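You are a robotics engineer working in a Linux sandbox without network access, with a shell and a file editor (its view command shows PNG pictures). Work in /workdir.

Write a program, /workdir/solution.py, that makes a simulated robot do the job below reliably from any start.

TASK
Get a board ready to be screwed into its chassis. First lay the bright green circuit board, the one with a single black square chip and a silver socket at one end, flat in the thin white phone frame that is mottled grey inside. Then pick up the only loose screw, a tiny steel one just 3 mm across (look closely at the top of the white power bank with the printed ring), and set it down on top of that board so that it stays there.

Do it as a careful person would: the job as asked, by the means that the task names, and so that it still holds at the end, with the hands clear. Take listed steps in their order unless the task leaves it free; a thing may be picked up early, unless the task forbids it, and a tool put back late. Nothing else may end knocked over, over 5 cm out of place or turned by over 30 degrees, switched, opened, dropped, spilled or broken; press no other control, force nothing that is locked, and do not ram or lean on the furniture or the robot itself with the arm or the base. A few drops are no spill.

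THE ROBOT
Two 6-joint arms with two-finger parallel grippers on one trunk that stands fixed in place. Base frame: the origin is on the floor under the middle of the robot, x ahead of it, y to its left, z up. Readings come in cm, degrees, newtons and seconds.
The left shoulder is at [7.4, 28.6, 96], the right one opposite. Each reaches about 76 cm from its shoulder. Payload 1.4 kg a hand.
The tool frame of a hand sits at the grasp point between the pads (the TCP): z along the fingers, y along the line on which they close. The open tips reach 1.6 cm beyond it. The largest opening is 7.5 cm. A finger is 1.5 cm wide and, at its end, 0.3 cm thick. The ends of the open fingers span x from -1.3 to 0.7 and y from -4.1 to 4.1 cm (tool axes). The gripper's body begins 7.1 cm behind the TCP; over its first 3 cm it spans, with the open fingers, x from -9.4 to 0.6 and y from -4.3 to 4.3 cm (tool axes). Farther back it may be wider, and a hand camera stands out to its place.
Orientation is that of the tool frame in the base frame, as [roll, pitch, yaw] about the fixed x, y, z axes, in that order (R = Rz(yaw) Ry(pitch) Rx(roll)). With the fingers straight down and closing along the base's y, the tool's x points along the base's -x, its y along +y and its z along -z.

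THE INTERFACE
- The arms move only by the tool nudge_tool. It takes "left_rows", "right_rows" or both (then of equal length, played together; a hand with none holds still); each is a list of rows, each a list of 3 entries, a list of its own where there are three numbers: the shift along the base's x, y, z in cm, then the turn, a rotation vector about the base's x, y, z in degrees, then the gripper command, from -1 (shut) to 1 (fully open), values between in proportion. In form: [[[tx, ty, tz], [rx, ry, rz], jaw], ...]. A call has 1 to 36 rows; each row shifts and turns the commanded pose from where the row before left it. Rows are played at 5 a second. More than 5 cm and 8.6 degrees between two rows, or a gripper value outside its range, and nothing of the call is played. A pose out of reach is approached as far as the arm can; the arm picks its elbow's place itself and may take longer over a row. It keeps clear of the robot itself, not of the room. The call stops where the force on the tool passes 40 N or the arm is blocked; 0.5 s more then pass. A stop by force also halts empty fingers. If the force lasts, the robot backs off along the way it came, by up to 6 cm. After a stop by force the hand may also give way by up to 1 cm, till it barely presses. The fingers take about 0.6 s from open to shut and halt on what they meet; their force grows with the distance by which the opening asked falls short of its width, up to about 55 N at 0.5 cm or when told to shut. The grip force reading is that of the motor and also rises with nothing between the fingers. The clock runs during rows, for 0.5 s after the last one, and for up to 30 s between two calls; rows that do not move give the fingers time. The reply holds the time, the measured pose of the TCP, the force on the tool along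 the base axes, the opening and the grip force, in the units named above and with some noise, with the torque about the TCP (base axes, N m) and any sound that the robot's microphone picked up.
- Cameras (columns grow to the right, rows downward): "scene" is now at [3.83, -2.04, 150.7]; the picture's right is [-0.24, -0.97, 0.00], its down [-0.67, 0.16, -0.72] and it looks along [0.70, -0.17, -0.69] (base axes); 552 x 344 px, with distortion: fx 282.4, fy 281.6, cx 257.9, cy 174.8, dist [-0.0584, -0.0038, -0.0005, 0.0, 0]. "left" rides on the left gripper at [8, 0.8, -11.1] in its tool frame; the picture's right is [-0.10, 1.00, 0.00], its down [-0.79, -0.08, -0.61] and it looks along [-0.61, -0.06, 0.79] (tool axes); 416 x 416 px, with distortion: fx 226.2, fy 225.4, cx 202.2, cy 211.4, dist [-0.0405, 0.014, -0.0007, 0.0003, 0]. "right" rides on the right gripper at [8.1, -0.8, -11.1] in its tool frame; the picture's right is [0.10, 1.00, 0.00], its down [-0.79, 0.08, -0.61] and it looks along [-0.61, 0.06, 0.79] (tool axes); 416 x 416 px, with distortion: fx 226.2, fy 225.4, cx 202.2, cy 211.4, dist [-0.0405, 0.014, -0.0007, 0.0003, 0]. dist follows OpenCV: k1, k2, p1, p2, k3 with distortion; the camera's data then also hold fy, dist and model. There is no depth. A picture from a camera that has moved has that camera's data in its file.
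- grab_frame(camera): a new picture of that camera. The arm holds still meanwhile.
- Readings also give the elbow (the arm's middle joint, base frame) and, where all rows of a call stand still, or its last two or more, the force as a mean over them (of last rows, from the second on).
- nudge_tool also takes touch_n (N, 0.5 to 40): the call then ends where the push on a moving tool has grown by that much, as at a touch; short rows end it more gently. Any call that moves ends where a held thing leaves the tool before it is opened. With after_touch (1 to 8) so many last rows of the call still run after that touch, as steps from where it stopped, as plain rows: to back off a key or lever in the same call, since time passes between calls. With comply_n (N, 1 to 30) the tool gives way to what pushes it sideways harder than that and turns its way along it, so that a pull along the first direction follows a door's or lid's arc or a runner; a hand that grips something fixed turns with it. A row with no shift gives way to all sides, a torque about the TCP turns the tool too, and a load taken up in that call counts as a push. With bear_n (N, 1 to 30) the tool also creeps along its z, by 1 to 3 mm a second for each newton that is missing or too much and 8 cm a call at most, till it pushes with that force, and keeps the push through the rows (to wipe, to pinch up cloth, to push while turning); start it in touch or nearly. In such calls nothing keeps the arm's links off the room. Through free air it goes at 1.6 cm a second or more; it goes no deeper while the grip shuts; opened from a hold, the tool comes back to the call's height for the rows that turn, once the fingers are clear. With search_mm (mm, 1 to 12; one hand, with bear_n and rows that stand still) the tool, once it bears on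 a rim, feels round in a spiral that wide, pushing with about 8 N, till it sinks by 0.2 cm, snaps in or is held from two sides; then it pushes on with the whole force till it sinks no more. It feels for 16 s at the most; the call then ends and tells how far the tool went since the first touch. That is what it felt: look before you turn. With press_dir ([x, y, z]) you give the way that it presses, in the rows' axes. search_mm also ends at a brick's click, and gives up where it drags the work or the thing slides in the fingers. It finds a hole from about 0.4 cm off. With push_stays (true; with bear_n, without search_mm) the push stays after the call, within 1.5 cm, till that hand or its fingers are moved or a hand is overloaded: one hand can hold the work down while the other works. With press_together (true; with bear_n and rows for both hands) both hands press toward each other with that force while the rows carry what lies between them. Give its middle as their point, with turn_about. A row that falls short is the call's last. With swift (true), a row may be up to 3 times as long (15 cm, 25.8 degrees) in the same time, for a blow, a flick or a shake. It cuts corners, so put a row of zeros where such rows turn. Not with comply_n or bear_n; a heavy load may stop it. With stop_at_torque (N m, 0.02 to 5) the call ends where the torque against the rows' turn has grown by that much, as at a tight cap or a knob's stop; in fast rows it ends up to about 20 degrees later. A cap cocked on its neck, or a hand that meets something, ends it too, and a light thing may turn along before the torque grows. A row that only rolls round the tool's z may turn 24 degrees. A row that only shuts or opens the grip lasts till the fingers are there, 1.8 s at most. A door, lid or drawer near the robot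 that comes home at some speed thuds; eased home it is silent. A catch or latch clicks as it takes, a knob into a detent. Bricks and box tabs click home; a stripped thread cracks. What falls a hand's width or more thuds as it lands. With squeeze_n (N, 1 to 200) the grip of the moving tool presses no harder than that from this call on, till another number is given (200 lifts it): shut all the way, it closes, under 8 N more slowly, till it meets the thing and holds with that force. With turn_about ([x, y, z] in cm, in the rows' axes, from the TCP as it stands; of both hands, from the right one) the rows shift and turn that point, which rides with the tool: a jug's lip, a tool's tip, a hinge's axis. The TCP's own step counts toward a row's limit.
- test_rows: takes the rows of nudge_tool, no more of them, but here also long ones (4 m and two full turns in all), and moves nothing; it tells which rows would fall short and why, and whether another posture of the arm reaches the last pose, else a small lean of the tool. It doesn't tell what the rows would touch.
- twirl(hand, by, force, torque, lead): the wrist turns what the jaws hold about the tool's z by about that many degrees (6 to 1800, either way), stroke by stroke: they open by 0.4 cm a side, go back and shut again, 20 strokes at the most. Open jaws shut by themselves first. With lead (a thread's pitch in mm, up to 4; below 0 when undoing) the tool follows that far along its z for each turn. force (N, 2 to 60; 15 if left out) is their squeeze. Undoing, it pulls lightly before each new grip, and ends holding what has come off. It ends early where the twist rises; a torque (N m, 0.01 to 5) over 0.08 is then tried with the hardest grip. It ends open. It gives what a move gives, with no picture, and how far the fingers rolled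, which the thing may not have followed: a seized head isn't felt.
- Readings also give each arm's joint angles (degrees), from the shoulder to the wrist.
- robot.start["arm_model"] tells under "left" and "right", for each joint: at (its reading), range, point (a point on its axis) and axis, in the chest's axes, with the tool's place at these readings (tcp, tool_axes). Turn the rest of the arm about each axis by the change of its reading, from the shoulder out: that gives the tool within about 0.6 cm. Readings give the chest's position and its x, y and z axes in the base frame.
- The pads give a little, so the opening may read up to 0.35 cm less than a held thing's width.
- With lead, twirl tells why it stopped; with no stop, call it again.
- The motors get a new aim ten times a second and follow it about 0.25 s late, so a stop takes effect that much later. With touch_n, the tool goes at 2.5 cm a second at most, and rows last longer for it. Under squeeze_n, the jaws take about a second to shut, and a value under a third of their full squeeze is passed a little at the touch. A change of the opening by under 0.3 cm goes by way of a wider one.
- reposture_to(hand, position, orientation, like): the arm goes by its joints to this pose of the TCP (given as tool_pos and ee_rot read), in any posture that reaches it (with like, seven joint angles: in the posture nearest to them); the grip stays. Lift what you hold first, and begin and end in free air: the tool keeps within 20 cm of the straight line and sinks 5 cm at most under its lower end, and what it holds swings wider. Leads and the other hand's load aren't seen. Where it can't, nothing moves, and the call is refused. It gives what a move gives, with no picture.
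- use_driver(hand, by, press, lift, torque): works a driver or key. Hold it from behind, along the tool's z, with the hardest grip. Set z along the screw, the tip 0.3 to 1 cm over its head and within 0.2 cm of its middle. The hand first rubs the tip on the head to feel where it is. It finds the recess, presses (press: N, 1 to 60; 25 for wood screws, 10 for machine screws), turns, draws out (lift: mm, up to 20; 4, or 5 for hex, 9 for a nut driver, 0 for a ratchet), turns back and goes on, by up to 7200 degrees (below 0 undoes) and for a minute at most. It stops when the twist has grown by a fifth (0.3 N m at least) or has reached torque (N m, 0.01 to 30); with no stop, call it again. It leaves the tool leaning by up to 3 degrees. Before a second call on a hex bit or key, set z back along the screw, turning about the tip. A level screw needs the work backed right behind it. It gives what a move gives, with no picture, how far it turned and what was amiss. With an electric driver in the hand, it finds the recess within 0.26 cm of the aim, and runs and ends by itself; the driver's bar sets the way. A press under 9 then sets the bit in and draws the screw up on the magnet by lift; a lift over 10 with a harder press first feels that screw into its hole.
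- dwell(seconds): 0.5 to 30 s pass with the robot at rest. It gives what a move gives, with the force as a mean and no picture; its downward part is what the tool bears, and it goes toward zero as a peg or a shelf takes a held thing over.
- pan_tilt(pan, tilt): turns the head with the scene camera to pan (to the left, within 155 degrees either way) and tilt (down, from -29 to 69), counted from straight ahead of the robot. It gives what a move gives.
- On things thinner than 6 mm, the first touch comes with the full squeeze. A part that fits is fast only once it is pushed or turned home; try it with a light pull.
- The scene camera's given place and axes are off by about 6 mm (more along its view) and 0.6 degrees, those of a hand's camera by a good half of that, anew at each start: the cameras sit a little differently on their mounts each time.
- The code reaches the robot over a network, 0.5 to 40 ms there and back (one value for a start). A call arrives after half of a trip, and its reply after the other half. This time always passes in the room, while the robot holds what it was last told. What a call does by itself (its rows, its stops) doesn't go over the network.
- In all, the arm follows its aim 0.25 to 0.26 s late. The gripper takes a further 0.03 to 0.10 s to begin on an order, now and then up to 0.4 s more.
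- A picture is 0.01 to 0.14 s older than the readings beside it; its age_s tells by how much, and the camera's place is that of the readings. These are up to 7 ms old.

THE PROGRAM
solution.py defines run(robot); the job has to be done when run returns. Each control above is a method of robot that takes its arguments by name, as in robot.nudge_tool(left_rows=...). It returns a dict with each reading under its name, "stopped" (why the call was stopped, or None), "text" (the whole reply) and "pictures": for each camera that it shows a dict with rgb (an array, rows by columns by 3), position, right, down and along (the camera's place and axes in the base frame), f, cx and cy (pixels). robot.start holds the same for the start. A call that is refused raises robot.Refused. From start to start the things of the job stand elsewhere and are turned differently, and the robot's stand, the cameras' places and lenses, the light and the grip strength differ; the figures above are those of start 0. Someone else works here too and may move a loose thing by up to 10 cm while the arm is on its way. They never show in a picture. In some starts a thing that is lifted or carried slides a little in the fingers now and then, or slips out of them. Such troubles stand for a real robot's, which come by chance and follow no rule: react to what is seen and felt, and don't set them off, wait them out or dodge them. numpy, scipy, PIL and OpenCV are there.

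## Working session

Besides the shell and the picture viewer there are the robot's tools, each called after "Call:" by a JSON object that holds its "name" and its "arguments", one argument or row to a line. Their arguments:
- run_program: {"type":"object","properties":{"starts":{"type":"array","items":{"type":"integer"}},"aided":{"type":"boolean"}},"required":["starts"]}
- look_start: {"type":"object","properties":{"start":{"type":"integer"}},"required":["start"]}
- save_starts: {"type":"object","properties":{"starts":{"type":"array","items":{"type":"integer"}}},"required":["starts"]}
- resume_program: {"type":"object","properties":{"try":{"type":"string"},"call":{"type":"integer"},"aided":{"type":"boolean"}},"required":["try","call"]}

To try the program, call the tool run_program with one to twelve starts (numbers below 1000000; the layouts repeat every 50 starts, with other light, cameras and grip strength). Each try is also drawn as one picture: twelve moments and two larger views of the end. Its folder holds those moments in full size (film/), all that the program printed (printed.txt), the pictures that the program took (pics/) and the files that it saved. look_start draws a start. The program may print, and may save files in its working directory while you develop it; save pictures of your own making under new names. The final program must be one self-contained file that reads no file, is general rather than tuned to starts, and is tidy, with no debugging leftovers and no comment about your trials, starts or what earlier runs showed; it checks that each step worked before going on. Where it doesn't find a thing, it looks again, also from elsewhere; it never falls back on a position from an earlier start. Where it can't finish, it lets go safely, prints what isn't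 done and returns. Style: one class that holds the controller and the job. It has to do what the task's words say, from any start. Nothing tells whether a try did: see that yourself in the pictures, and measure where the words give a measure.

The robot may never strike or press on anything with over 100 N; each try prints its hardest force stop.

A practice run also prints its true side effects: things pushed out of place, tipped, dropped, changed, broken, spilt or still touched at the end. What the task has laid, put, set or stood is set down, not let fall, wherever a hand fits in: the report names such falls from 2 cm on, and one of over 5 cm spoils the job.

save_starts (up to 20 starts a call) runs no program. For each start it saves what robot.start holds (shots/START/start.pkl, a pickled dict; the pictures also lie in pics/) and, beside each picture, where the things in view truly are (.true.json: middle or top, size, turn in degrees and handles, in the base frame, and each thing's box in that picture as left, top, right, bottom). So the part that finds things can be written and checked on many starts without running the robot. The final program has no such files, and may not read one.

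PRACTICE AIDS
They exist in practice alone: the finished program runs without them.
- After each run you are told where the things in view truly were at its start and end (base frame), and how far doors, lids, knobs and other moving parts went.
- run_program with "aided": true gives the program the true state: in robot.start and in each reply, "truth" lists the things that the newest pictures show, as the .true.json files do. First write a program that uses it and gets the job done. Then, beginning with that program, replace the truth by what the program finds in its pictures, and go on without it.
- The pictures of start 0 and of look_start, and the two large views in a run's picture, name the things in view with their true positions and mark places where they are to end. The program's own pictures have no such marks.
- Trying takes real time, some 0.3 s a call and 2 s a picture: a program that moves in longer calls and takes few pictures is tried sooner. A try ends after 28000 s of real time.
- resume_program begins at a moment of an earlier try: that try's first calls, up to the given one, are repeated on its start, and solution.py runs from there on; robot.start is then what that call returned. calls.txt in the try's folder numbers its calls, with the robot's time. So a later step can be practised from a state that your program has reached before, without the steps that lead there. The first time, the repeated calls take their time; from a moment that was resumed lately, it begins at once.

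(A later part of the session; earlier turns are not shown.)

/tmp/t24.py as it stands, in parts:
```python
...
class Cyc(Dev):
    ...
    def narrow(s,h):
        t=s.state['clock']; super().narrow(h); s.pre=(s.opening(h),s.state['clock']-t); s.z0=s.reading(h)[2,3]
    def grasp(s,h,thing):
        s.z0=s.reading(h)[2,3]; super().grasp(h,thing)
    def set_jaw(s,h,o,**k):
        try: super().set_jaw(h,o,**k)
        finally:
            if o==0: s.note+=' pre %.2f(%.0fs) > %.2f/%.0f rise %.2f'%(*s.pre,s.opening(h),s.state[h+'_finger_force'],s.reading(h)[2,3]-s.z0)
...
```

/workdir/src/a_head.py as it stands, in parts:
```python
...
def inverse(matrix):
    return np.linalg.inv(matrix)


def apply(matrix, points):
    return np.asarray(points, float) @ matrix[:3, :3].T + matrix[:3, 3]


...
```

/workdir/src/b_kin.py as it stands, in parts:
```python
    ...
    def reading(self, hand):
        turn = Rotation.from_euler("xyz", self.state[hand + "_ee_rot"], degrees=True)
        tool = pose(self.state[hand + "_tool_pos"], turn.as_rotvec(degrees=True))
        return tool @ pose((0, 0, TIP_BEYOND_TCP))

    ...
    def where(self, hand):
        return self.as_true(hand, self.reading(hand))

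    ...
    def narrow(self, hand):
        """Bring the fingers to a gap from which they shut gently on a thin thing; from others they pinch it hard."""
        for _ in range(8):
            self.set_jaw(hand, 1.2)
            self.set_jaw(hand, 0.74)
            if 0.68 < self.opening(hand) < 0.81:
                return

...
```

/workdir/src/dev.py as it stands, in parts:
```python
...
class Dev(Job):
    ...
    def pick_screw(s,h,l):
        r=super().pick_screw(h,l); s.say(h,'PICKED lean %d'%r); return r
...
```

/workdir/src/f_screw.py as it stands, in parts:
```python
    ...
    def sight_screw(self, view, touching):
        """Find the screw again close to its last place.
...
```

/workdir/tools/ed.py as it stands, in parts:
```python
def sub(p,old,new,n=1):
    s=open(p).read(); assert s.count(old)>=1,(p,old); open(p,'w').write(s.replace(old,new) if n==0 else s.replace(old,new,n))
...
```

```bash
cd /workdir && cat src/c_vis.py src/d_find.py src/e_board.py
```

```text
    # ------------------------------------------------------------------ pictures

    @staticmethod
    def camera_pose(picture):
        axes = np.array([picture["right"], picture["down"], picture["along"]]).T
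        return pose(picture["position"], turn_of(axes))

    @staticmethod
    def project(view, points):
        local = apply(inverse(view.camera), points)
        x, y = (local[..., i] / np.maximum(local[..., 2], 1e-3) for i in (0, 1))
        x, y = np.clip(x, -1.6, 1.6), np.clip(y, -1.6, 1.6)
        lens, r2 = view.lens, x * x + y * y
        k1, k2, p1, p2, k3 = lens["dist"]
        radial = 1 + r2 * (k1 + r2 * (k2 + r2 * k3))
        return np.stack([lens["cx"] + lens["f"] * (x * radial + 2 * p1 * x * y + p2 * (r2 + 2 * x * x)),
                         lens["cy"] + lens["fy"] * (y * radial + p1 * (r2 + 2 * y * y) + 2 * p2 * x * y)], -1)

    @staticmethod
    def sample(image, pixels, mode="constant"):
        return map_coordinates(image, [pixels[..., 1], pixels[..., 0]], order=1, mode=mode)

    def view_of(self, camera, picture):
        """A picture with its camera's true pose and the pixels that the hand itself leaves free."""
        rgb = picture["rgb"].astype(np.float32)
        view = SimpleNamespace(name=camera, lens=picture, rgb=rgb, camera=self.camera_pose(picture),
                               free=np.ones(rgb.shape[:2], np.float32))
        view.pivot = view.camera[:3, 3]
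        smooth = cv2.GaussianBlur(rgb, (0, 0), 0.8)
        view.green = np.clip((smooth[..., 1] - smooth[..., ::2].max(-1)) / (0.12 * smooth[..., 1] + 3), 0, 1)
        view.brown = cv2.dilate((smooth[..., 0] - smooth[..., 2]) / (smooth[..., 0] + 15), np.ones((3, 3)))
        if camera in HANDS:
            arm = self.arms[camera]
            view.hand = self.as_true(camera, view.camera @ inverse(arm.mount))
            view.camera = view.hand @ pose(arm.mount_shift) @ arm.mount
            view.pivot = view.hand[:3, 3]
            for finger in self.finger_outlines(camera):
                self.hide(view, apply(view.hand, finger), 2)
            rack = [[0.6, y, z] for z, ys in ((-6.3, (-7, 0, 7)), (-11, (7, 0, -7))) for y in ys]
            self.hide(view, apply(view.hand, rack), 2)
        return view

    def look(self, camera):
        return self.view_of(camera, self.robot.grab_frame(camera=camera)["pictures"][camera])

    def hide(self, view, polygon, margin):
        pixels = [np.round(self.project(view, polygon)).astype(np.int32)]
        cv2.fillPoly(view.free, pixels, 0)
        cv2.polylines(view.free, pixels, True, 0, 2 * margin + 1)

    def finger_outlines(self, hand):
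        finger = FINGER + [0, self.opening(hand) / 2, 0]
        return finger, finger * [1, -1, 1]

    def find_edges(self, view, points, directions, strength, reach):
        """Across each point of an outline, the subpixel place where strength(profile) peaks."""
        pixels = self.project(view, points)
        along = self.project(view, points + 0.01 * directions) - pixels
        normals = along[:, ::-1] * [1, -1] / (np.linalg.norm(along, axis=1, keepdims=True) + 1e-12)
        steps = np.arange(-reach - 1, reach + 1.01, 0.25)
        lines = pixels[:, None] + normals[:, None] * steps[:, None]
        profile = np.stack([self.sample(view.rgb[..., i], lines) for i in range(3)], -1)
        jump = strength(profile[:, :-8], profile[:, 8:], np.stack([lines[:, :-8], lines[:, 8:]]))
        steps = steps[4:-4]
        peak = jump.max(1)
        weight = np.clip(jump - peak[:, None] / 2, 0, None) * (np.abs(steps - steps[jump.argmax(1), None]) < 2.5)
        offsets = (weight * steps).sum(1) / (weight.sum(1) + 1e-9)
        return pixels + normals * offsets[:, None], normals, peak

    def calibrate_mount(self, hand, picture):
        """Find how the camera sits on the hand from where it sees the open fingers."""
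        arm = self.arms[hand]
        points, directions = [], []
        for finger in self.finger_outlines(hand):
            for a, b in zip(finger[:-1], finger[1:]):
                for share in np.arange(0.1, 1, 0.2):
                    points.append(a + share * (b - a))
                    directions.append(b - a)
        points, directions = np.array(points), np.array(directions)
        view = SimpleNamespace(lens=picture, rgb=cv2.GaussianBlur(picture["rgb"].astype(np.float32), (0, 0), 0.7))

        def contrast(inner, outer, _):
            change = inner - outer
            return np.hypot(change.mean(-1), 2.5 * (change[..., 0] - change[..., 2]))

        def misses(shift):
            view.camera = pose(shift) @ arm.mount
            return ((self.project(view, points) - edges) * normals).sum(1)[peak > 14]

        best = np.inf
        for across in ((0, 0, 0), (0.4, 0, 0.3), (-0.4, 0, -0.3), (0, 0.4, 0), (0, -0.4, 0)):
            shift = np.array(across, float)
            for reach in (8, 5, 3, 3):
                view.camera = pose(shift) @ arm.mount
                edges, normals, peak = self.find_edges(view, points, directions, contrast, reach)
                shift = least_squares(lambda s: np.r_[misses(s), s], shift, loss="cauchy", f_scale=0.5).x
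            cost = -np.exp(-misses(shift) ** 2).sum()
            if cost < best:
                best, arm.mount_shift = cost, shift

    @staticmethod
    def rim_of(thing, height=0.0):
        corners = np.array([[1, 1], [-1, 1], [-1, -1], [1, -1]]) * [thing.length / 2, thing.width / 2]
        return np.c_[corners, np.full(4, height)]

    def fit_outline(self, view, thing, guess, slack=(2.0, 0.5), reaches=(8, 4, 2, 2)):
        """Fit a thing's pose to its outline; slack is how far its tilt and height may differ from the guess."""
        corners = self.rim_of(thing)
        points, directions = [], []
        for a, b in zip(corners, np.roll(corners, -1, 0)):
            length = np.linalg.norm(b - a)
            for distance in np.linspace(thing.corner, length - thing.corner, 24):
                points.append(a + (b - a) * distance / length)
                directions.append((b - a) / length)
        points, directions = np.array(points), np.array(directions)
        inside = self.project(view, apply(guess, 0.6 * points + [0, 0, thing.height]))
        green = np.median(self.sample(view.rgb[..., 1], inside, "nearest"))
        tint = np.percentile(self.sample(view.brown, inside, "nearest"), 35)

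        def step_out(outer, inner, lines):
            if thing is BOARD:
                jump = (inner - outer) @ [-1, 1, 0] / (0.07 * green + 3)
            else:
                wood = np.percentile(outer[..., 0], 20, axis=1, keepdims=True)
                jump = (inner - outer) @ [-0.6, 0, 1] / (0.1 * wood + 2)
                jump = jump * (self.sample(view.brown, 1.5 * lines[0] - 0.5 * lines[1]) > tint + 0.09)
                white = inner.min(-1)
                rim = (white - outer.min(-1)) / 10 * (white / white.max(1, keepdims=True).clip(1)) ** 5
                jump = np.where(faces_camera[:, None] & (reach < 9), rim, jump)
            return np.where((self.sample(view.free, lines) > 0.99).all(0), jump, 0)

        def moved(change):
            return pose(change[3:]) @ about(view.pivot, change[:3]) @ guess

        def misses(change):
            return ((self.project(view, apply(moved(change), points)) - edges) * normals).sum(1)

        change = np.zeros(6)
        for reach in reaches:
            eye = apply(inverse(moved(change)), view.camera[:3, 3])
            faces_camera = np.cross(eye - points, directions)[:, 2] > 0
            points[:, 2] = np.where(faces_camera & (thing is BOARD), 0, thing.height)
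            edges, normals, peak = self.find_edges(view, apply(moved(change), points),
                                                   directions @ moved(change)[:3, :3].T, step_out, reach)
            found = peak > 1
            if found.sum() < 12:
                return None
            prior = 0.8 / np.array([slack[0], slack[0], 60, 30, 30, slack[1]])
            fit = least_squares(lambda c: np.r_[misses(c)[found], c * prior], change,
                                loss="soft_l1" if reach > 2 else "cauchy", f_scale=0.5)
            change = fit.x
        pixels = self.project(view, apply(moved(change), points))
        visible = self.sample(cv2.erode(view.free, np.ones((5, 5))), pixels) > 0.99
        if thing is not BOARD:
            visible &= self.sample(view.green, pixels) < 0.9
        good = found & visible & (np.abs(misses(change)) < 1.0)
        return SimpleNamespace(pose=moved(change), support=good.sum() / max(visible.sum(), 1), seen=good.mean(),
                               sides=good.reshape(4, -1).sum(1), edges=edges[good],
                               strain=np.abs(change[[0, 1, 5]] / [slack[0], slack[0], slack[1]]).max())

    def guess_places(self, view, thing, centre, radius, base, count=4):
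        """The likeliest poses of a thing, from a picture redrawn as seen from straight above."""
        cell = 0.35
        steps = np.arange(-radius - thing.length / 2, radius + thing.length / 2, cell)
        x, y = np.meshgrid(centre[0] + steps, centre[1] + steps)
        pixels = self.project(view, np.stack([x, y, np.full_like(x, base + thing.height / 2)], -1))
        known = self.sample(view.free, pixels) > 0.99
        if known.sum() < 100:
            return []
        rgb = np.stack([self.sample(view.rgb[..., i], pixels) for i in range(3)], -1)
        alike = self.sample(view.green, pixels)
        if thing is not BOARD:
            wood = np.percentile(rgb[..., 2][known], 35)
            pale = np.clip((rgb.min(-1) / (wood + 1) - 1.25) / 0.6, 0, 1)
            alike = np.maximum(pale, alike) if thing is FRAME else pale
        evidence = np.where(known, alike - 0.5, 0).astype(np.float32)
        span = np.arange(-int(thing.length * 0.6 / cell) - 3, int(thing.length * 0.6 / cell) + 4) * cell
        u, v = np.meshgrid(span, span)
        yaws, scores = np.arange(0, 180, 6), []
        for yaw in np.radians(yaws):
            outside = np.maximum(np.abs(u * np.cos(yaw) + v * np.sin(yaw)) - thing.length / 2,
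                                 np.abs(v * np.cos(yaw) - u * np.sin(yaw)) - thing.width / 2)
            inner, ring = outside < -0.2, (outside > 0.3) & (outside < 1.5)
            kernel = (inner / inner.sum() - ring / ring.sum()).astype(np.float32)
            scores.append(cv2.filter2D(evidence, -1, kernel, borderType=cv2.BORDER_CONSTANT))
        score, yaw = np.max(scores, 0), yaws[np.argmax(scores, 0)]
        score[np.hypot(x - centre[0], y - centre[1]) > radius] = 0
        guesses = []
        while len(guesses) < count and score.max() > 0.3:
            best = np.unravel_index(score.argmax(), score.shape)
            guesses.append((score[best], pose((x[best], y[best], base), (0, 0, yaw[best]))))
            score[np.hypot(x - x[best], y - y[best]) < 4] = 0
        return guesses

    # ------------------------------------------------------------------ finding things

    def survey(self):
        """With both hands out of the way, note where the head camera sees the three things."""
        for hand in HANDS:
            self.park(hand)
        self.places.pop(BOARD.name, None)
        for pan, tilt in ((-4, 54), (-25, 60), (18, 60), (-4, 42)):
            self.state = self.robot.pan_tilt(pan=pan, tilt=tilt)
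            view = self.look("scene")
            for thing in (BANK, FRAME, BOARD):
                ranked = []
                for score, guess in self.guess_places(view, thing, (52, -4), 42, BENCH_HEIGHT):
                    view.pivot = guess[:3, 3]
                    fit = self.fit_outline(view, thing, guess, (0.3, 0.3), (3, 2, 2))
                    if score > 0.6 and fit and fit.support > 0.78 and (fit.strain < 15 or thing is BOARD):
                        ranked.append((score + fit.support - fit.strain / 200, guess[:3, 3], yaw_of(fit.pose)))
                if ranked:
                    _, position, yaw = max(ranked, key=lambda entry: entry[0])
                    self.places[thing.name] = pose(position, (0, 0, yaw))
                    if thing is BOARD:
                        self.places[BOARD.name] = self.socket_ahead(view, self.places[BOARD.name])
                    if thing is BANK:
                        self.hide(view, apply(self.places[BANK.name], self.rim_of(BANK, 1.0)), 0)
            missing = [thing.name for thing in (BANK, FRAME, BOARD) if thing.name not in self.places]
            if not missing:
                return
        require(False, "not found on the bench: " + ", ".join(missing))

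    def best_fit(self, view, thing, guess, slack, radius=13.0):
        """The best fit of a thing's outline at or around a guess, facing the same way, or None."""
        others = self.guess_places(view, thing, guess[:2, 3], radius, guess[2, 3], 2) if radius else []
        rival = FRAME if thing is BANK else BANK
        guesses = [guess] + [other for _, other in others
                             if distance_outside(rival, self.places[rival.name], other[:3, 3]) > 0]
        fits = [self.fit_outline(view, thing, each, slack, reaches)
                for each in guesses for reaches in ((5, 3, 2, 2), (24, 14, 8, 5, 3, 2))]

        def credible(fit):
            if np.linalg.norm((fit.pose - guess)[:3, 3]) < 0.7 and fit.strain < 1.5:
                return fit.support > 0.5 and fit.seen > 0.2
            return fit.support > 0.75 and fit.seen > 0.3 and fit.strain < 4 and (fit.sides > 4).sum() >= 3

        fits = [fit for fit in fits if fit and credible(fit)]
        for fit in fits:
            fit.pose = fit.pose @ pose(turn=(0, 0, 180 * (fit.pose[:3, 0] @ guess[:3, 0] < 0)))
        return max(fits, key=lambda fit: fit.seen + fit.support - 0.03 * fit.strain, default=None)

    def spot(self, view, thing, radius=13.0):
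        """Find a flat-lying thing in a hand's picture, and learn from it how the hand truly stands."""
        arm = self.arms[view.name]
        last = self.places[thing.name]
        known = any(np.linalg.norm(place - view.pivot) < 10 for place, _ in arm.errors)
        fit = self.best_fit(view, thing, raised(last, BENCH_HEIGHT - last[2, 3]),
                            (1.5, 0.5) if known else (4.0, 1.2), radius)
        require(fit, f"the {view.name} hand's camera doesn't find the {thing.name}")
        tilt = np.degrees(np.cross(fit.pose[:3, 2], [0, 0, 1]))
        levelling = about(view.pivot, tilt)
        sag = BENCH_HEIGHT - (levelling @ fit.pose)[2, 3]
        levelling = raised(levelling, sag)
        error = self.error_near(view.name, view.pivot) + np.r_[tilt, sag]
        view.camera, view.hand = levelling @ view.camera, levelling @ view.hand
        view.pivot = view.hand[:3, 3]
        arm.errors = [entry for entry in arm.errors if np.linalg.norm(entry[0] - view.pivot) > 9]
        arm.errors.append((view.pivot, error))
        place = levelling @ fit.pose
        self.shift_thing(thing, pose(place[:3, 3], (0, 0, yaw_of(place))))
        return self.places[thing.name]

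    def shift_thing(self, thing, place):
        """Note a thing's new place; what lies on it goes along."""
        last = self.places[thing.name]
        if thing is self.support:
            self.screw = apply(place @ inverse(last), self.screw)
        if thing is FRAME and distance_outside(FRAME, last, self.places[BOARD.name][:3, 3]) < 0:
            self.places[BOARD.name] = place @ inverse(last) @ self.places[BOARD.name]
        self.places[thing.name] = place

    def viewpoint(self, hand, point, yaw=None, least_lean=18):
        """A pose within reach that has the point well in view, a little way ahead of the fingers."""
        bearing = self.bearing(hand, point)
        for facing in (bearing if yaw is None else yaw, bearing):
            for lean in range(least_lean, 52, 4):
                target = hand_pose(point, facing, lean) @ pose((-1.5, 0, -8))
                if self.reaches(hand, target, 7):
                    return target
        require(False, f"the {hand} hand can't get a view there")

    def inspect(self, hand, thing, yaw=None, least_lean=14):
        """Take a good look at a thing from above, moving again if it isn't where it was thought to be."""
        self.park(other_hand(hand))
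        for turn in (0, 0, 25, -25):
            point = np.r_[self.places[thing.name][:2, 3], BENCH_HEIGHT + thing.height]
            facing = (self.bearing(hand, point) if yaw is None else yaw) + turn
            self.travel(hand, self.viewpoint(hand, point, facing, least_lean))
            view = self.look(hand)
            with suppress(RuntimeError):
                if np.linalg.norm(self.spot(view, thing)[:2, 3] - point[:2]) < 2.5:
                    return view
        require(False, f"the {hand} hand's camera doesn't find the {thing.name}")

    # ------------------------------------------------------------------ the board

    def socket_ahead(self, view, board):
        """The board's pose, turned so that its x axis points from the black chip to the socket."""
        patch = np.array(CHIP) + list(itertools.product(np.linspace(-0.5, 0.5, 5), np.linspace(-0.5, 0.5, 5), [0]))
        return min([board, board @ pose(turn=(0, 0, 180))],
                   key=lambda end: np.median(self.sample(view.rgb[..., 1], self.project(view, apply(end, patch)))))

    def board_grips(self):
        """The ways to hold the board, by its long edges or by its socket, with the hand's pose in its axes."""
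        def grip(hand, width, cost):
            cost += 0.3 * lean + 0.12 * max(0, lean - 30) ** 2
            return SimpleNamespace(name=BOARD.name, squeeze=15, pose=hand, width=width, parting=width + 1.4, cost=cost)

        for lean, yaw in itertools.product(range(6, 43, 6), (0, 180)):
            yield grip(resting_pose(SOCKET.foot, yaw + 90, lean), SOCKET.length, 0)
            yield grip(resting_pose(SOCKET.foot, yaw, lean), SOCKET.width, 12)
            for along in (0, -3):
                hand = pose(turn=(0, 0, yaw)) @ resting_pose((along, 0, 0), 0, lean)
                tips = apply(self.places[BOARD.name] @ hand, [[0, -3.9, 0], [0, 3.9, 0]])
                if all(distance_outside(other, self.places[other.name], tips).min() > 1 for other in (FRAME, BANK)):
                    yield grip(hand, BOARD.width, abs(along))

    def seat(self, flip, along, roll=0, pitch=0):
        """The board's pose in the frame; if tilted, it stands on one edge there, ready to be laid down."""
        flat = self.places[FRAME.name] @ pose((0, 0, FRAME.height), (0, 0, flip)) @ pose((along, 0, 0))
        edge = (np.sign(pitch) * BOARD.length / 2, -np.sign(roll) * BOARD.width / 2, 0)
        return flat @ about(edge, (roll, pitch, 0))

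    def strain(self, hand, target, margin):
        """How awkward a pose is: more so with a stretched elbow, infinitely when out of reach."""
        angles = self.solve(hand, self.as_read(hand, target), margin)
        if angles is None or -target[2, 2] < np.cos(np.radians(STEEPEST_LEAN)):
            return np.inf
        return 0.5 * max(0, 50 - angles[2])

    def easiest_seat(self, hand, grip, margin, worst=np.inf):
        """The cost and the terms of the flattest, most central seat that the hand reaches with this grip."""
        tilts = {(roll, 0) for roll in range(-24, 25, 4)} | {(0, pitch) for pitch in range(-12, 13, 4)}
        options = sorted((abs(roll) + 1.3 * abs(pitch) + 3 * abs(along), flip, along, roll, pitch)
                         for flip in (0, 180) for along in (0, -1.2, 1.2) for roll, pitch in tilts)
        best = None
        for cost, *terms in options:
            if cost < worst:
                cost += self.strain(hand, self.seat(*terms) @ grip, margin)
                if cost < worst:
                    worst, best = cost, terms
        return worst, best

    def plan_board(self, hands):
        """Choose the hand and the grip that both pick the board up and lay it in the frame."""
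        best, plan = 80, None
        for grip, hand in itertools.product(sorted(self.board_grips(), key=lambda grip: grip.cost), hands):
            if grip.cost < best:
                cost = grip.cost + self.strain(hand, self.places[BOARD.name] @ grip.pose, 4)
                rest, terms = self.easiest_seat(hand, grip.pose, 5, best - cost)
                if terms:
                    best, plan = cost + rest, (hand, grip)
        require(plan, "no grip both picks the board up and reaches the frame")
        return plan

    def sight_board(self, view):
        """The loose board's pose; where it touches the frame, it need not lie level."""
        board = self.places[BOARD.name]
        points = list(itertools.product(np.linspace(-4.5, 4.5, 7), np.linspace(-3, 3, 5), [0]))
        if distance_outside(FRAME, self.places[FRAME.name], apply(board, points)).min() > 0.8:
            return self.spot(view, BOARD)
        fit = self.best_fit(view, BOARD, board, (6.0, 0.5))
        require(fit, f"the {view.name} hand's camera doesn't find the board at the frame")
        self.places[BOARD.name] = fit.pose
        return fit.pose

    def pick_board(self, hand, grip):
        """Close in on the board by sight till the fingers straddle the right spot, and lift it."""
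        def sight():
            return self.sight_board(self.look(hand)) @ grip.pose

        self.set_jaw(hand, min(grip.width + 2.2, WIDEST_OPENING))
        target = self.approach(hand, self.places[BOARD.name] @ grip.pose, (7, 3), sight)
        self.land(hand, target, (0.7 if grip.width == BOARD.width else 0.35, 0.6), 0.5, sight)
        self.grasp(hand, grip)
        self.rise(hand)

    def held_board(self, view, grip):
        """The grip, put right for any slide that the camera sees; a droop evens out as the board is set down."""
        fit = self.best_fit(view, BOARD, view.hand @ inverse(grip), (6.0, 0.4), 0)
        require(self.holds(view.name), "the board is no longer in the hand")
        seen = inverse(fit.pose) @ view.hand if fit else grip
        if seen[2, 3] < grip[2, 3] - 0.15:
            return grip
        return pose((seen - grip)[:3, 3]) @ about(grip[:3, 3], (0, 0, yaw_of(seen @ inverse(grip)))) @ grip

    def seating_pose(self, hand, grip):
        """The hand's pose that seats the board, and the pose in which the board then lies."""
        terms = self.easiest_seat(hand, grip, 3)[1]
        require(terms, "the frame is out of reach with this grip")
        return self.seat(*terms) @ grip, self.seat(*terms[:2])

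    def sight_seat(self, hand, grip):
        """Look at the frame from where the hand will hold the board, which then hides it."""
        def sight():
            self.spot(self.look(hand), FRAME)
            return self.seating_pose(hand, grip)[0]

        self.approach(hand, self.seating_pose(hand, grip)[0], (7, 3), sight)
        self.lift(hand, 4)

    def confirm_frame(self, view):
        """Make sure that the frame is still under the board, unless it has turned up there after such a doubt."""
        place = self.places[FRAME.name]
        fit = self.best_fit(view, FRAME, place, (1.5, 0.5), 0)
        witnesses = self.doubted_places + ([fit.pose] if fit else [])
        if all(np.linalg.norm((witness - place)[:2, 3]) > 2 for witness in witnesses):
            self.doubted_places.append(place)
            require(False, "the frame is no longer where it was")

    def place_board(self, hand, grip):
        """Carry the board over the frame, see how it sits in the fingers, set it down and let go."""
        self.travel(hand, self.above(hand, self.seating_pose(hand, grip)[0], 2.5))
        view = self.look(hand)
        self.confirm_frame(view)
        target, self.places[BOARD.name] = self.seating_pose(hand, self.held_board(view, grip))
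        self.land(hand, target, (0.3, 0.3), 0.05)
        self.release(hand)

    def board_is_seated(self):
        """Whether the board lies flat on the frame's floor and within its outline."""
        centre = self.places[BOARD.name][:3, 3]
        if distance_outside(FRAME, self.places[FRAME.name], centre) > 0.5:
            return False
        view = self.inspect(self.bare_view.name if self.bare_view else self.nearer_hand(centre), FRAME)
        board, eye = self.sight_board(view), view.camera[:3, 3]
        ray = board[:3, 3] - eye
        board[:3, 3] = eye + ray * (BENCH_HEIGHT + FRAME.height - eye[2]) / ray[2]
        self.board_view, view.board = view, board
        overhang = distance_outside(FRAME, self.places[FRAME.name], apply(board, self.rim_of(BOARD))).max()
        allowed = 0.5 if self.bare_view or len(self.troubles) > 3 else 0.15
        return overhang < allowed and board[2, 2] > np.cos(np.radians(4))

    def lay_board(self):
        self.survey()
        if not self.board_is_seated():
            hand = self.plan_board(HANDS)[0]
            self.inspect(hand, FRAME)
            grip = self.plan_board([hand])[1]
            self.sight_seat(hand, grip.pose)
            self.pick_board(hand, grip)
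            self.place_board(hand, grip.pose)
            require(self.board_is_seated(), "the board doesn't lie flat within the frame")
```

```bash
cd /workdir && cat src/dev.py /tmp/t24.py /tmp/t19.py build.sh tools/ed.py; ls tools; grep -h CYCLE runs/063_*/out.txt | head -80
```

```text
import pickle,builtins,copy,traceback,time
_out=open('out.txt','w')
def print(*a): builtins.print(*a,file=_out,flush=True)
np.set_printoptions(precision=2,suppress=True,linewidth=200)
class Dev(Job):
    log=[]; truth={}
    def say(s,h,tag=''):
        L=s.state; a=s.arms[h]; r=s.reading(h); w=s.where(h)
        print('   ',tag,h[0],'true',w[:3,3],'lag',(r-a.aim)[:3,3],np.round(turn_of(r@inverse(a.aim)),1),'F',L.get(h+'_mean force',L[h+'_ft_force']),'op',L[h+'_opening'],L[h+'_finger_force'],L['stopped'] or '',L['clock'])
    def look(s,c):
        r=s.robot.grab_frame(camera=c); s.truth={t['name']:t for t in r.get('truth',[])}
        arms={h:copy.deepcopy(vars(a)) for h,a in s.arms.items()}
        s.log.append(dict(cam=c,pic=r['pictures'][c],state={k:v for k,v in s.state.items() if k not in('pictures','text')},truth=s.truth,arms=arms,places=dict(s.places),screw=s.screw,support=s.support and s.support.name))
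        print('  look#%d'%(len(s.log)-1),c,'t=%.0f'%s.state['clock'],' '.join('%s%s/%s/%s'%(n.split()[-1],t['centre'],t.get('yaw'),t.get('tilt')) for n,t in s.truth.items() if n in('charging board','tiny loose screw')))
        return s.view_of(c,r['pictures'][c])
    def spot(s,view,thing,*a,**k):
        f=super().spot(view,thing,*a,**k); p=s.places[thing.name]
        print('    spot',thing.name,p[:3,3],'%.1f'%yaw_of(p),'err',s.error_near(view.name,view.pivot),'q',s.joint_angles(view.name))
        return f
    def survey(s,*a):
        super().survey(*a); print('survey',{k:(v[:3,3],round(yaw_of(v))) for k,v in s.places.items()})
    def plan_board(s,*a):
        t=time.process_time(); p=super().plan_board(*a); g=p[1].pose; print('plan',p[0],'w',p[1].width,g[:3,3],'face %.0f lean %.0f'%(np.degrees(np.arctan2(-g[0,1],g[1,1])),np.degrees(np.arccos(-g[2,2]))),'%.1fs'%(time.process_time()-t)); return p
    def easiest_seat(s,h,g,m,*a):
        r=super().easiest_seat(h,g,m,*a)
        if not a: print('    seat',r,'grip',g[:3,3],turn_of(g@pose(turn=(0,180,0))))
        return r
    def land(s,h,T,*a,**k):
        a=list(a)
        if len(a)>2:
            sg=a[2]
            def sg2():
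                nonlocal T
                T=sg(); print('    sighted miss',apply(inverse(T),s.where(h)[:3,3])); return T
            a[2]=sg2
        r=super().land(h,T,*a,**k); w=s.where(h); s.say(h,'landed miss %s %s'%((w-T)[:3,3],np.round(turn_of(w@inverse(T)),1))); return r
    def touch_down(s,h,floor):
        s.say(h,'poised'); s.trace=[]; 
        try: super().touch_down(h,floor)
        finally: print('    trace z-floor/aim-floor',' '.join('%.2f/%.2f'%(z-floor,a-floor) for z,a in s.trace)); s.trace=None
        s.say(h,'down')
    trace=None
    def board_is_seated(s):
        r=super().board_is_seated(); m=inverse(s.places['frame'])@s.places['board']; print('    seated',r,m[:3,3],yaw_of(m)); return r
    def play(s,h,*a,**k):
        try: super().play(h,*a,**k)
        finally:
            if s.trace is not None: s.trace.append((s.reading(h)[2,3],s.arms[h].aim[2,3]))
            x=[l for l in s.state['text'].splitlines() if not l.startswith(('left_','right_','clock','chest','head','left joints','right joints','truth'))]
            x=[l for l in x if not l.startswith('stops so far')]
            if x: print('    TEXT',str(x)[:300])
    def set_jaw(s,h,o,**k):
        super().set_jaw(h,o,**k); s.say(h,'jaw %.1f'%o)
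    def plan_screw(s):
        t=time.process_time(); p=super().plan_screw(); print('PLAN',p[0],p[1].name,p[2:],'%.1fs'%(time.process_time()-t)); return p
    def find_screw(s):
        super().find_screw(); print('FOUND',s.screw,s.support and s.support.name)
    def peaks(s,tag,r):
        P,S=r; S=S.copy(); o=[]
        for k in range(3):
            i=np.unravel_index(S.argmax(),S.shape); o.append('%.1f@%s'%(S[i],np.round(P[i][:2],1))); S[np.linalg.norm(P-P[i],axis=-1)<.8]=0
        print('    specks',tag,*o); return r
    def specks_on_bank(s,*a): return s.peaks('bank',super().specks_on_bank(*a))
    def specks_on_bench(s,*a): return s.peaks('wood',super().specks_on_bench(*a))
    def specks_on_board(s): return s.peaks('board',super().specks_on_board())
    def pick_screw(s,h,l):
        r=super().pick_screw(h,l); s.say(h,'PICKED lean %d'%r); return r
    def stand_screw_up(s):
        print('STANDUP',sum(s.poor_grips)); super().stand_screw_up()
    def dump(s): pickle.dump(s.log,open('log.pkl','wb'))
def guarded(robot,body,cls=None):
    j=(cls or Dev)(robot)
    try: body(j)
    except Exception: print(traceback.format_exc())
    finally: j.dump()
N=12
class Cyc(Dev):
    tilt=None; tpos=None
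    def look(s,c):
        v=super().look(c); t=s.truth.get('tiny loose screw')
        if t: s.tilt,s.tpos=t['tilt'],np.array(t['centre'])
        return v
    def narrow(s,h):
        t=s.state['clock']; super().narrow(h); s.pre=(s.opening(h),s.state['clock']-t); s.z0=s.reading(h)[2,3]
    def grasp(s,h,thing):
        s.z0=s.reading(h)[2,3]; super().grasp(h,thing)
    def set_jaw(s,h,o,**k):
        try: super().set_jaw(h,o,**k)
        finally:
            if o==0: s.note+=' pre %.2f(%.0fs) > %.2f/%.0f rise %.2f'%(*s.pre,s.opening(h),s.state[h+'_finger_force'],s.reading(h)[2,3]-s.z0)
def closeup(j,h):
    j.tilt=j.tpos=None
    for k in range(2):
        y=j.bearing(h,j.screw); P=apply(pose(j.screw,(0,0,y)),(6-2*k,0,0)); P[2]=j.screw[2]+1.5
        for t,z in ((FRAME,78.2),(BANK,79.5)):
            if min(distance_outside(t,j.places[t.name],s*P+(1-s)*j.screw) for s in (1,.7,.4))<3: P[2]=max(P[2],z)
        for lean in range(34-8*k,48,3):
            T=resting_pose(P,y,lean)
            if j.reaches(h,T): break
        j.travel(h,raised(T,2.5)); j.travel(h,T); j.look(h); j.rise(h,80)
        if j.tilt is not None: return
def body(j):
    for h in HANDS: j.calibrate_mount(h,j.robot.start['pictures'][h])
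    j.survey(); rng=np.random.default_rng(int(j.places['board'][0,3]*100))
    j.find_screw(); j.bare_view=SimpleNamespace(name='left'); bad=0; j.search_board=lambda _:require(False,'')
    bx=j.places['power bank'][0,3]; home=apply(inverse(j.places['power bank']),j.screw)
    for n in range(N):
      h='left' if j.support or rng.random()<.5 else 'right'
      if j.stance(h,j.screw,3,14).lean>20: h=other_hand(h) if not j.support else h
      j.note=''; R=['CYCLE',h[0],'bank' if j.support else 'wood']; S=j.screw.copy()
      try:
        try:
            lean=j.pick_screw(h,14); R+=['L',lean,j.note]
            if not j.holds_shank(h): j.release(h); R+=['HEAD']
            else:
                L=int(rng.choice([10,22,34,44])); R+=['put',L]
                j.put_screw(h,BANK,home if n<4 else j.relay_spot(),L)
                if n<4: j.screw[2]=77.8
                else: j.support=None; j.screw[2]=76
        except RuntimeError as e:
            R+=[j.note,'FAIL',str(e)[-40:].replace(' ','_')]; j.let_go()
        w=j.screw.copy(); j.rise(h,80); j.find_screw(); h=j.nearer_hand(j.screw); j.park(other_hand(h)); closeup(j,h)
        print(*R,'-> tilt',j.tilt,'off %.1f'%np.linalg.norm((j.screw-w)[:2]))
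        if j.tilt: break
      except RuntimeError as e:
        print(*R,'TROUBLE',e); break
def run(robot): guarded(robot,body,Cyc)
def closeup(j,h,P,turn=0,aheads=(7,5,3,1,-1)):
    y=j.bearing(h,P)+turn
    for ahead in aheads:
        for lean in range(22+2*ahead,48,3):
            T=resting_pose(apply(pose(P,(0,0,y)),(ahead,0,2.6)),y,lean)
            if j.reaches(h,T,5):
                j.travel(h,T); print('CLOSE',ahead,lean); v=j.look(h); j.orient(v,FRAME); return
def body(j):
    j.run()
    try:
        P=np.r_[j.screw[:2],76.8]; h=j.nearer_hand(P)
        closeup(j,h,P); closeup(j,h,P,35); closeup(j,h,P,0,(0,-1)); print('FINAL'); j.park(h); j.look(h)
    except Exception as e: print('no final look',e)
def run(robot): guarded(robot,body)
#!/bin/bash
cd /workdir; cat src/[a-g]_*.py "$@" > solution.py; python3 -m py_compile solution.py
def sub(p,old,new,n=1):
    s=open(p).read(); assert s.count(old)>=1,(p,old); open(p,'w').write(s.replace(old,new) if n==0 else s.replace(old,new,n))
def cut(p,a,b,new):
    s=open(p).read(); i=s.index(a); j=s.index(b,i) if b else len(s); open(p,'w').write(s[:i]+new+s[j:])
A,B,C,D,E,F,G=['/workdir/src/'+n for n in ('a_head.py','b_kin.py','c_vis.py','d_find.py','e_board.py','f_screw.py','g_job.py')]
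DEV='/workdir/src/dev.py'
base.py
base2.py
close.py
cyc.py
cyc.sh
cyc2.py
cyc3.py
ed.py
evb.py
evw.py
fin.py
finger.npy
held.py
kin.py
lg.py
load.py
mkds.py
mont.py
picks.py
putpos.py
puts.py
res.py
shb.py
shift.py
shw.py
story.py
summ.py
vis.py
CYCLE l bank L 18  pre 0.75(6s) > 0.07/8 rise 0.03 put 34 -> tilt 0 off 0.7
CYCLE l bank L 18  pre 0.79(12s) > 0.08/6 rise -0.01 put 44 -> tilt 0 off 0.7
CYCLE l bank L 18  pre 0.69(4s) > 0.21/24 rise 0.00 HEAD -> tilt 0 off 0.6
CYCLE l bank  pre 0.69(4s) > 0.00/2 rise 0.32 FAIL the_fingers_missed_the_screw -> tilt 0 off 0.8
CYCLE l bank  pre 0.72(21s) > 0.00/0 rise 0.01 FAIL the_fingers_missed_the_screw TROUBLE the screw is nowhere to be seen
CYCLE l bank L 14  pre 0.78(8s) > 0.24/10 rise -0.04 HEAD -> tilt 115 off 0.4
CYCLE l bank L 14  pre 0.80(3s) > 0.08/5 rise 0.03 put 44 -> tilt 0 off 0.2
CYCLE l bank L 14  pre 0.74(6s) > 0.06/10 rise -0.01 put 34 -> tilt 0 off 0.1
CYCLE l bank L 14  pre 0.73(8s) > 0.06/11 rise 0.05 put 10 -> tilt 0 off 0.4
CYCLE l bank L 14  pre 0.71(10s) > 0.22/21 rise -0.00 HEAD -> tilt 0 off 0.1
CYCLE l bank L 14  pre 0.74(4s) > 0.22/19 rise -0.00 HEAD -> tilt 0 off 0.3
CYCLE l bank L 14  pre 0.70(9s) > 0.04/14 rise -0.00 put 44 -> tilt 0 off 0.2
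CYCLE r wood  pre 0.69(3s) > 0.01/15 rise 0.16 FAIL the_fingers_missed_the_screw -> tilt 0 off 1.6
CYCLE r wood L 14  pre 0.78(5s) > 0.08/5 rise 0.01 put 10 TROUBLE the screw is nowhere to be seen
CYCLE l bank  FAIL the_screw_is_no_longer_where_it_was -> tilt 0 off 7.6
CYCLE l bank L 14  pre 0.70(3s) > 0.04/15 rise 0.04 put 22 -> tilt 0 off 0.5
CYCLE l bank L 14  pre 0.72(12s) > 0.05/13 rise 0.01 put 44 -> tilt 0 off 0.5
CYCLE l bank L 14  pre 0.78(4s) > 0.07/7 rise 0.01 put 10 -> tilt 0 off 0.5
CYCLE l bank L 14  pre 0.69(5s) > 0.20/24 rise -0.01 HEAD -> tilt 0 off 0.4
CYCLE l bank  pre 0.72(10s) > 0.00/0 rise 0.20 FAIL the_fingers_missed_the_screw -> tilt 0 off 0.5
CYCLE l bank L 14  pre 0.73(20s) > 0.05/11 rise -0.00 put 34 -> tilt 0 off 2.0
CYCLE l wood  pre 0.75(4s) > 0.00/59 rise 0.03 FAIL the_fingers_missed_the_screw -> tilt 0 off 1.6
CYCLE r wood L 14  pre 0.69(2s) > 0.03/15 rise 0.03 put 44 -> tilt 0 off 0.2
CYCLE r wood L 14  pre 0.75(6s) > 0.07/9 rise 0.02 put 22 -> tilt 0 off 0.1
CYCLE r wood L 14  pre 0.70(6s) > 0.21/24 rise 0.04 HEAD -> tilt 0 off 0.3
CYCLE l wood  pre 0.75(8s) > 0.00/0 rise 0.35 FAIL the_fingers_missed_the_screw -> tilt 0 off 1.5
CYCLE l bank L 14  pre 0.74(6s) > 0.06/9 rise 0.02 put 44 -> tilt 0 off 0.3
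CYCLE l bank L 14  pre 0.70(6s) > 0.21/21 rise 0.01 HEAD -> tilt 0 off 0.4
CYCLE l bank L 14  pre 0.70(8s) > 0.05/13 rise -0.00 put 22 -> tilt 0 off 0.2
CYCLE l bank L 14  pre 0.80(4s) > 0.09/5 rise 0.00 put 10 -> tilt 0 off 0.2
CYCLE l bank L 14  pre 0.74(8s) > 0.06/9 rise 0.00 put 34 -> tilt 0 off 0.5
CYCLE l wood L 14  pre 0.70(4s) > 0.22/22 rise 0.01 HEAD -> tilt 0 off 0.4
CYCLE r wood  pre 0.74(6s) > 0.00/0 rise 0.10 FAIL the_fingers_missed_the_screw -> tilt 0 off 0.3
CYCLE r wood L 14  pre 0.75(8s) > 0.23/11 rise -0.02 HEAD -> tilt 0 off 0.7
CYCLE r wood L 14  pre 0.78(4s) > 0.08/6 rise -0.00 put 22 -> tilt 0 off 0.2
CYCLE l wood L 14  pre 0.74(10s) > 0.06/10 rise 0.03 put 10 -> tilt 0 off 0.1
CYCLE r wood L 14  pre 0.75(4s) > 0.23/17 rise -0.02 HEAD -> tilt 0 off 0.4
CYCLE l wood L 14  pre 0.72(4s) > 0.20/19 rise -0.02 HEAD -> tilt 0 off 0.5
CYCLE l bank  pre 0.80(3s) > 0.00/0 rise 0.17 FAIL the_fingers_missed_the_screw -> tilt 0 off 0.5
CYCLE l bank L 14  pre 0.73(7s) > 0.03/11 rise 0.01 put 34 -> tilt 0 off 0.4
CYCLE l bank L 14  pre 0.70(8s) > 0.21/24 rise 0.03 HEAD -> tilt 0 off 0.5
CYCLE l bank  pre 0.80(6s) > 0.00/59 rise 0.01 FAIL the_fingers_missed_the_screw -> tilt 0 off 0.3
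CYCLE l bank L 14  pre 0.80(4s) > 0.24/10 rise -0.01 HEAD -> tilt 0 off 0.3
CYCLE l bank  pre 0.80(4s) > 0.00/59 rise 0.09 FAIL the_fingers_missed_the_screw -> tilt 0 off 0.3
CYCLE l bank L 14  pre 0.77(11s) > 0.07/8 rise -0.00 put 44 -> tilt 0 off 1.0
CYCLE l wood L 14  pre 0.70(4s) > 0.03/16 rise 0.02 put 44 -> tilt 0 off 0.3
CYCLE r wood L 14  pre 0.80(3s) > 0.10/5 rise 0.03 put 34 -> tilt 0 off 1.2
CYCLE r wood L 14  pre 0.77(4s) > 0.07/7 rise 0.04 put 44 -> tilt 0 off 1.2
CYCLE r wood  pre 0.73(6s) > 0.00/0 rise 0.46 FAIL the_fingers_missed_the_screw -> tilt 0 off 0.8
CYCLE l wood  FAIL ingers_keep_creeping_away_from_the_screw -> tilt 0 off 0.4
CYCLE l bank  FAIL the_screw_is_no_longer_where_it_was -> tilt 0 off 5.6
CYCLE l bank L 14  pre 0.70(13s) > 0.04/12 rise 0.02 put 10 -> tilt 0 off 0.6
CYCLE l bank L 14  pre 0.79(4s) > 0.09/5 rise 0.01 put 10 -> tilt 0 off 0.6
CYCLE l bank  pre 0.77(12s) > 0.00/0 rise 0.13 FAIL the_fingers_missed_the_screw -> tilt 0 off 0.7
CYCLE l bank L 14  pre 0.79(4s) > 0.24/9 rise -0.01 HEAD -> tilt 0 off 0.6
CYCLE l bank L 14  pre 0.73(18s) > 0.04/11 rise 0.01 put 44 -> tilt 0 off 1.9
CYCLE r wood L 14  pre 0.73(5s) > 0.22/20 rise -0.00 HEAD -> tilt 0 off 0.1
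CYCLE l wood L 14  pre 0.77(14s) > 0.24/10 rise 0.00 HEAD -> tilt 0 off 2.1
CYCLE l wood L 14  pre 0.77(13s) > 0.04/5 rise 0.02 put 34 -> tilt 0 off 2.0
CYCLE l wood L 14  pre 0.79(6s) > 0.09/5 rise 0.03 put 34 -> tilt 0 off 2.0
CYCLE l wood L 14  pre 0.75(8s) > 0.22/19 rise -0.02 HEAD -> tilt 0 off 1.4
CYCLE l wood  pre 0.79(8s) > 0.00/42 rise 0.43 FAIL the_fingers_missed_the_screw -> tilt 0 off 1.4
CYCLE l bank L 14  pre 0.70(3s) > 0.03/13 rise 0.02 put 10 -> tilt 0 off 0.1
CYCLE l bank L 14  pre 0.80(4s) > 0.07/5 rise 0.01 put 44 -> tilt 115 off 0.8
```

```bash
cd /workdir && cat /tmp/g3.py; python3 /tmp/g3.py 2>&1 | tail -40; grep -h "jaw 1.2\|jaw 0.7" runs/063_start162/out.txt | head -40 | awk '{print $1,$2,$(NF-2),$(NF-1),$NF}' | tr '\n' ';'
```

```text
import glob,re,numpy as np
P=[];Q=[]
for f in sorted(glob.glob('/workdir/runs/063_*/out.txt')):
    L=[l for l in open(f) if l.strip().startswith(('jaw','landed'))]
    g=lambda l:(float(l.split(' op ')[1].split()[0]),np.array([float(x) for x in l.split('true [')[1].split(']')[0].split()]))
    for z,a,b in zip(L,L[1:],L[2:]):
        if 'jaw 1.2' in a and 'jaw 0.7' in b: P.append((g(a)[0],g(b)[0],g(z)[0],np.linalg.norm((g(b)[1]-g(z)[1])[:2]),(g(b)[1]-g(z)[1])[2]))
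P=np.array(P); print(len(P))
for lo in np.arange(.98,1.45,.03):
    m=(P[:,0]>=lo-1e-6)&(P[:,0]<lo+.03-1e-6); print('%.2f'%lo,' '.join('%d'%round(100*v) for v in sorted(P[m,1])))
m=P[:,2]>2; print('first',m.sum(),np.percentile(P[m,0],[10,50,90]),np.percentile(P[m,3],[50,90]),np.percentile(P[m,4],[10,50,90])); m=~m; print('later',np.percentile(P[m,0],[10,50,90]),np.percentile(P[m,3],[50,90]),np.percentile(P[m,4],[10,50,90]))
print([(a,b) for a,b in sorted(zip(P[m,2],P[m,0]))][::4])
179
0.98 
1.01 
1.04 
1.07 
1.10 78 81 86
1.13 66 68 68 69 70 70 70 70 70 70 70 70 72 73 73 73 73 75 78 83
1.16 65 66 66 71 72 72 72 73 73 73 73 74 74 74 74 74 74 74 75 75 75 75 75 76 76 77 79 82 83 83 83
1.19 59 61 62 62 62 66 67 69 70 75 75 77 77 77 77 77 77 77 77 77 77 78 79 79 79 79 80 80 80 80 80 80 80 80 80 81 81 81 81 81 81 81 81 82 82 82 83 83 83 84 84 84 84 84 86 86
1.22 63 63 64 65 65 66 66 66 66 66 66 66 66 67 67 68 69 72 75 80 81 83 84 84 84 84 85 85 85 85 85 85 85 85 86 86 86 86 87 87 87 87 87 87 87 88 88 88 88 88 88 88
1.25 69 69 70 70 70 88 90 90 90 90
1.28 68 81
1.31 
1.34 69 85
1.37 
1.40 
1.43 
first 80 [1.15  1.21  1.251] [0.15921304 0.44198921] [-0.05 -0.02  0.03]
later [1.15 1.2  1.23] [0.04       0.09219544] [-0.01  0.    0.01]
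[(np.float64(0.59), np.float64(1.23)), (np.float64(0.62), np.float64(1.23)), (np.float64(0.65), np.float64(1.14)), (np.float64(0.66), np.float64(1.15)), (np.float64(0.66), np.float64(1.16)), (np.float64(0.66), np.float64(1.19)), (np.float64(0.67), np.float64(1.17)), (np.float64(0.68), np.float64(1.19)), (np.float64(0.81), np.float64(1.21)), (np.float64(0.81), np.float64(1.21)), (np.float64(0.81), np.float64(1.21)), (np.float64(0.82), np.float64(1.22)), (np.float64(0.83), np.float64(1.23)), (np.float64(0.83), np.float64(1.23)), (np.float64(0.84), np.float64(1.23)), (np.float64(0.84), np.float64(1.23)), (np.float64(0.85), np.float64(1.14)), (np.float64(0.85), np.float64(1.15)), (np.float64(0.85), np.float64(1.25)), (np.float64(0.86), np.float64(1.16)), (np.float64(0.87), np.float64(1.16)), (np.float64(0.87), np.float64(1.17)), (np.float64(0.88), np.float64(1.17)), (np.float64(0.88), np.float64(1.19)), (np.float64(0.9), np.float64(1.19))]
jaw 1.2 1.23 0.0 46.6;jaw 0.7 0.65 0.1 47.9;jaw 1.2 1.14 0.0 49.2;jaw 0.7 0.75 0.1 50.5;jaw 0.7 0.73 0.1 66.7;jaw 1.2 1.12 0.0 109.1;jaw 0.7 0.86 0.1 110.8;jaw 1.2 1.16 0.2 111.9;jaw 0.7 0.83 0.4 113.4;jaw 1.2 1.23 0.2 114.5;jaw 0.7 0.87 0.4 115.8;jaw 1.2 1.17 0.1 117.0;jaw 0.7 0.79 0.2 118.1;jaw 0.7 0.75 0.2 136.7;jaw 1.2 1.14 0.1 190.7;jaw 0.7 0.69 0.2 192.6;jaw 0.7 0.62 0.0 194.8;jaw 1.2 1.23 0.0 242.5;jaw 0.7 0.69 0.1 243.8;jaw 0.7 0.6 0.1 246.3;jaw 1.2 1.21 0.1 297.3;jaw 0.7 0.83 0.0 298.6;jaw 1.2 1.23 0.0 299.8;jaw 0.7 0.86 0.1 300.9;jaw 1.2 1.16 0.2 302.0;jaw 0.7 0.65 0.2 303.8;jaw 1.2 1.25 0.8 305.0;jaw 0.7 0.9 0.0 306.3;jaw 1.2 1.2 0.1 307.4;jaw 0.7 0.61 0.0 308.7;jaw 1.2 1.21 0.2 310.1;jaw 0.7 0.62 0.0 311.2;jaw 1.2 1.23 0.5 312.5;jaw 0.7 0.85 0.0 313.9;jaw 1.2 1.14 0.1 315.0;jaw 0.7 0.72 0.0 316.1;jaw 0.7 0.6 0.1 318.8;
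```

```bash
cd /workdir && python3 - <<'E'
exec(open('tools/ed.py').read())
sub(B,'''        for _ in range(8):
            self.set_jaw(hand, 1.2)
''','''        for wider in (1.16, 1.14, 1.17, 1.15, 1.18, 1.16):
            self.set_jaw(hand, wider)
''')
s=open('/tmp/t24.py').read()
s=s.replace("s.z0=s.reading(h)[2,3]; super().grasp(h,thing)","s.z0=s.reading(h)[2,3]; s.note+=' X %.2f Y %.2f'%tuple(apply(inverse(s.where(h)),s.tgt)[:2]); super().grasp(h,thing)")
s=s.replace("    def narrow(s,h):","    def sight_screw(s,v,t):\n        s.tgt=super().sight_screw(v,t); return s.tgt\n    def narrow(s,h):")
s=s.replace("            lean=j.pick_screw(h,14)","            j.arms[h].depth=rng.uniform(-.45,-.05); lean=j.pick_screw(h,14)")
open('/tmp/t25.py','w').write(s)
E
./build.sh src/dev.py /tmp/t25.py
```

```text
(no output)
```

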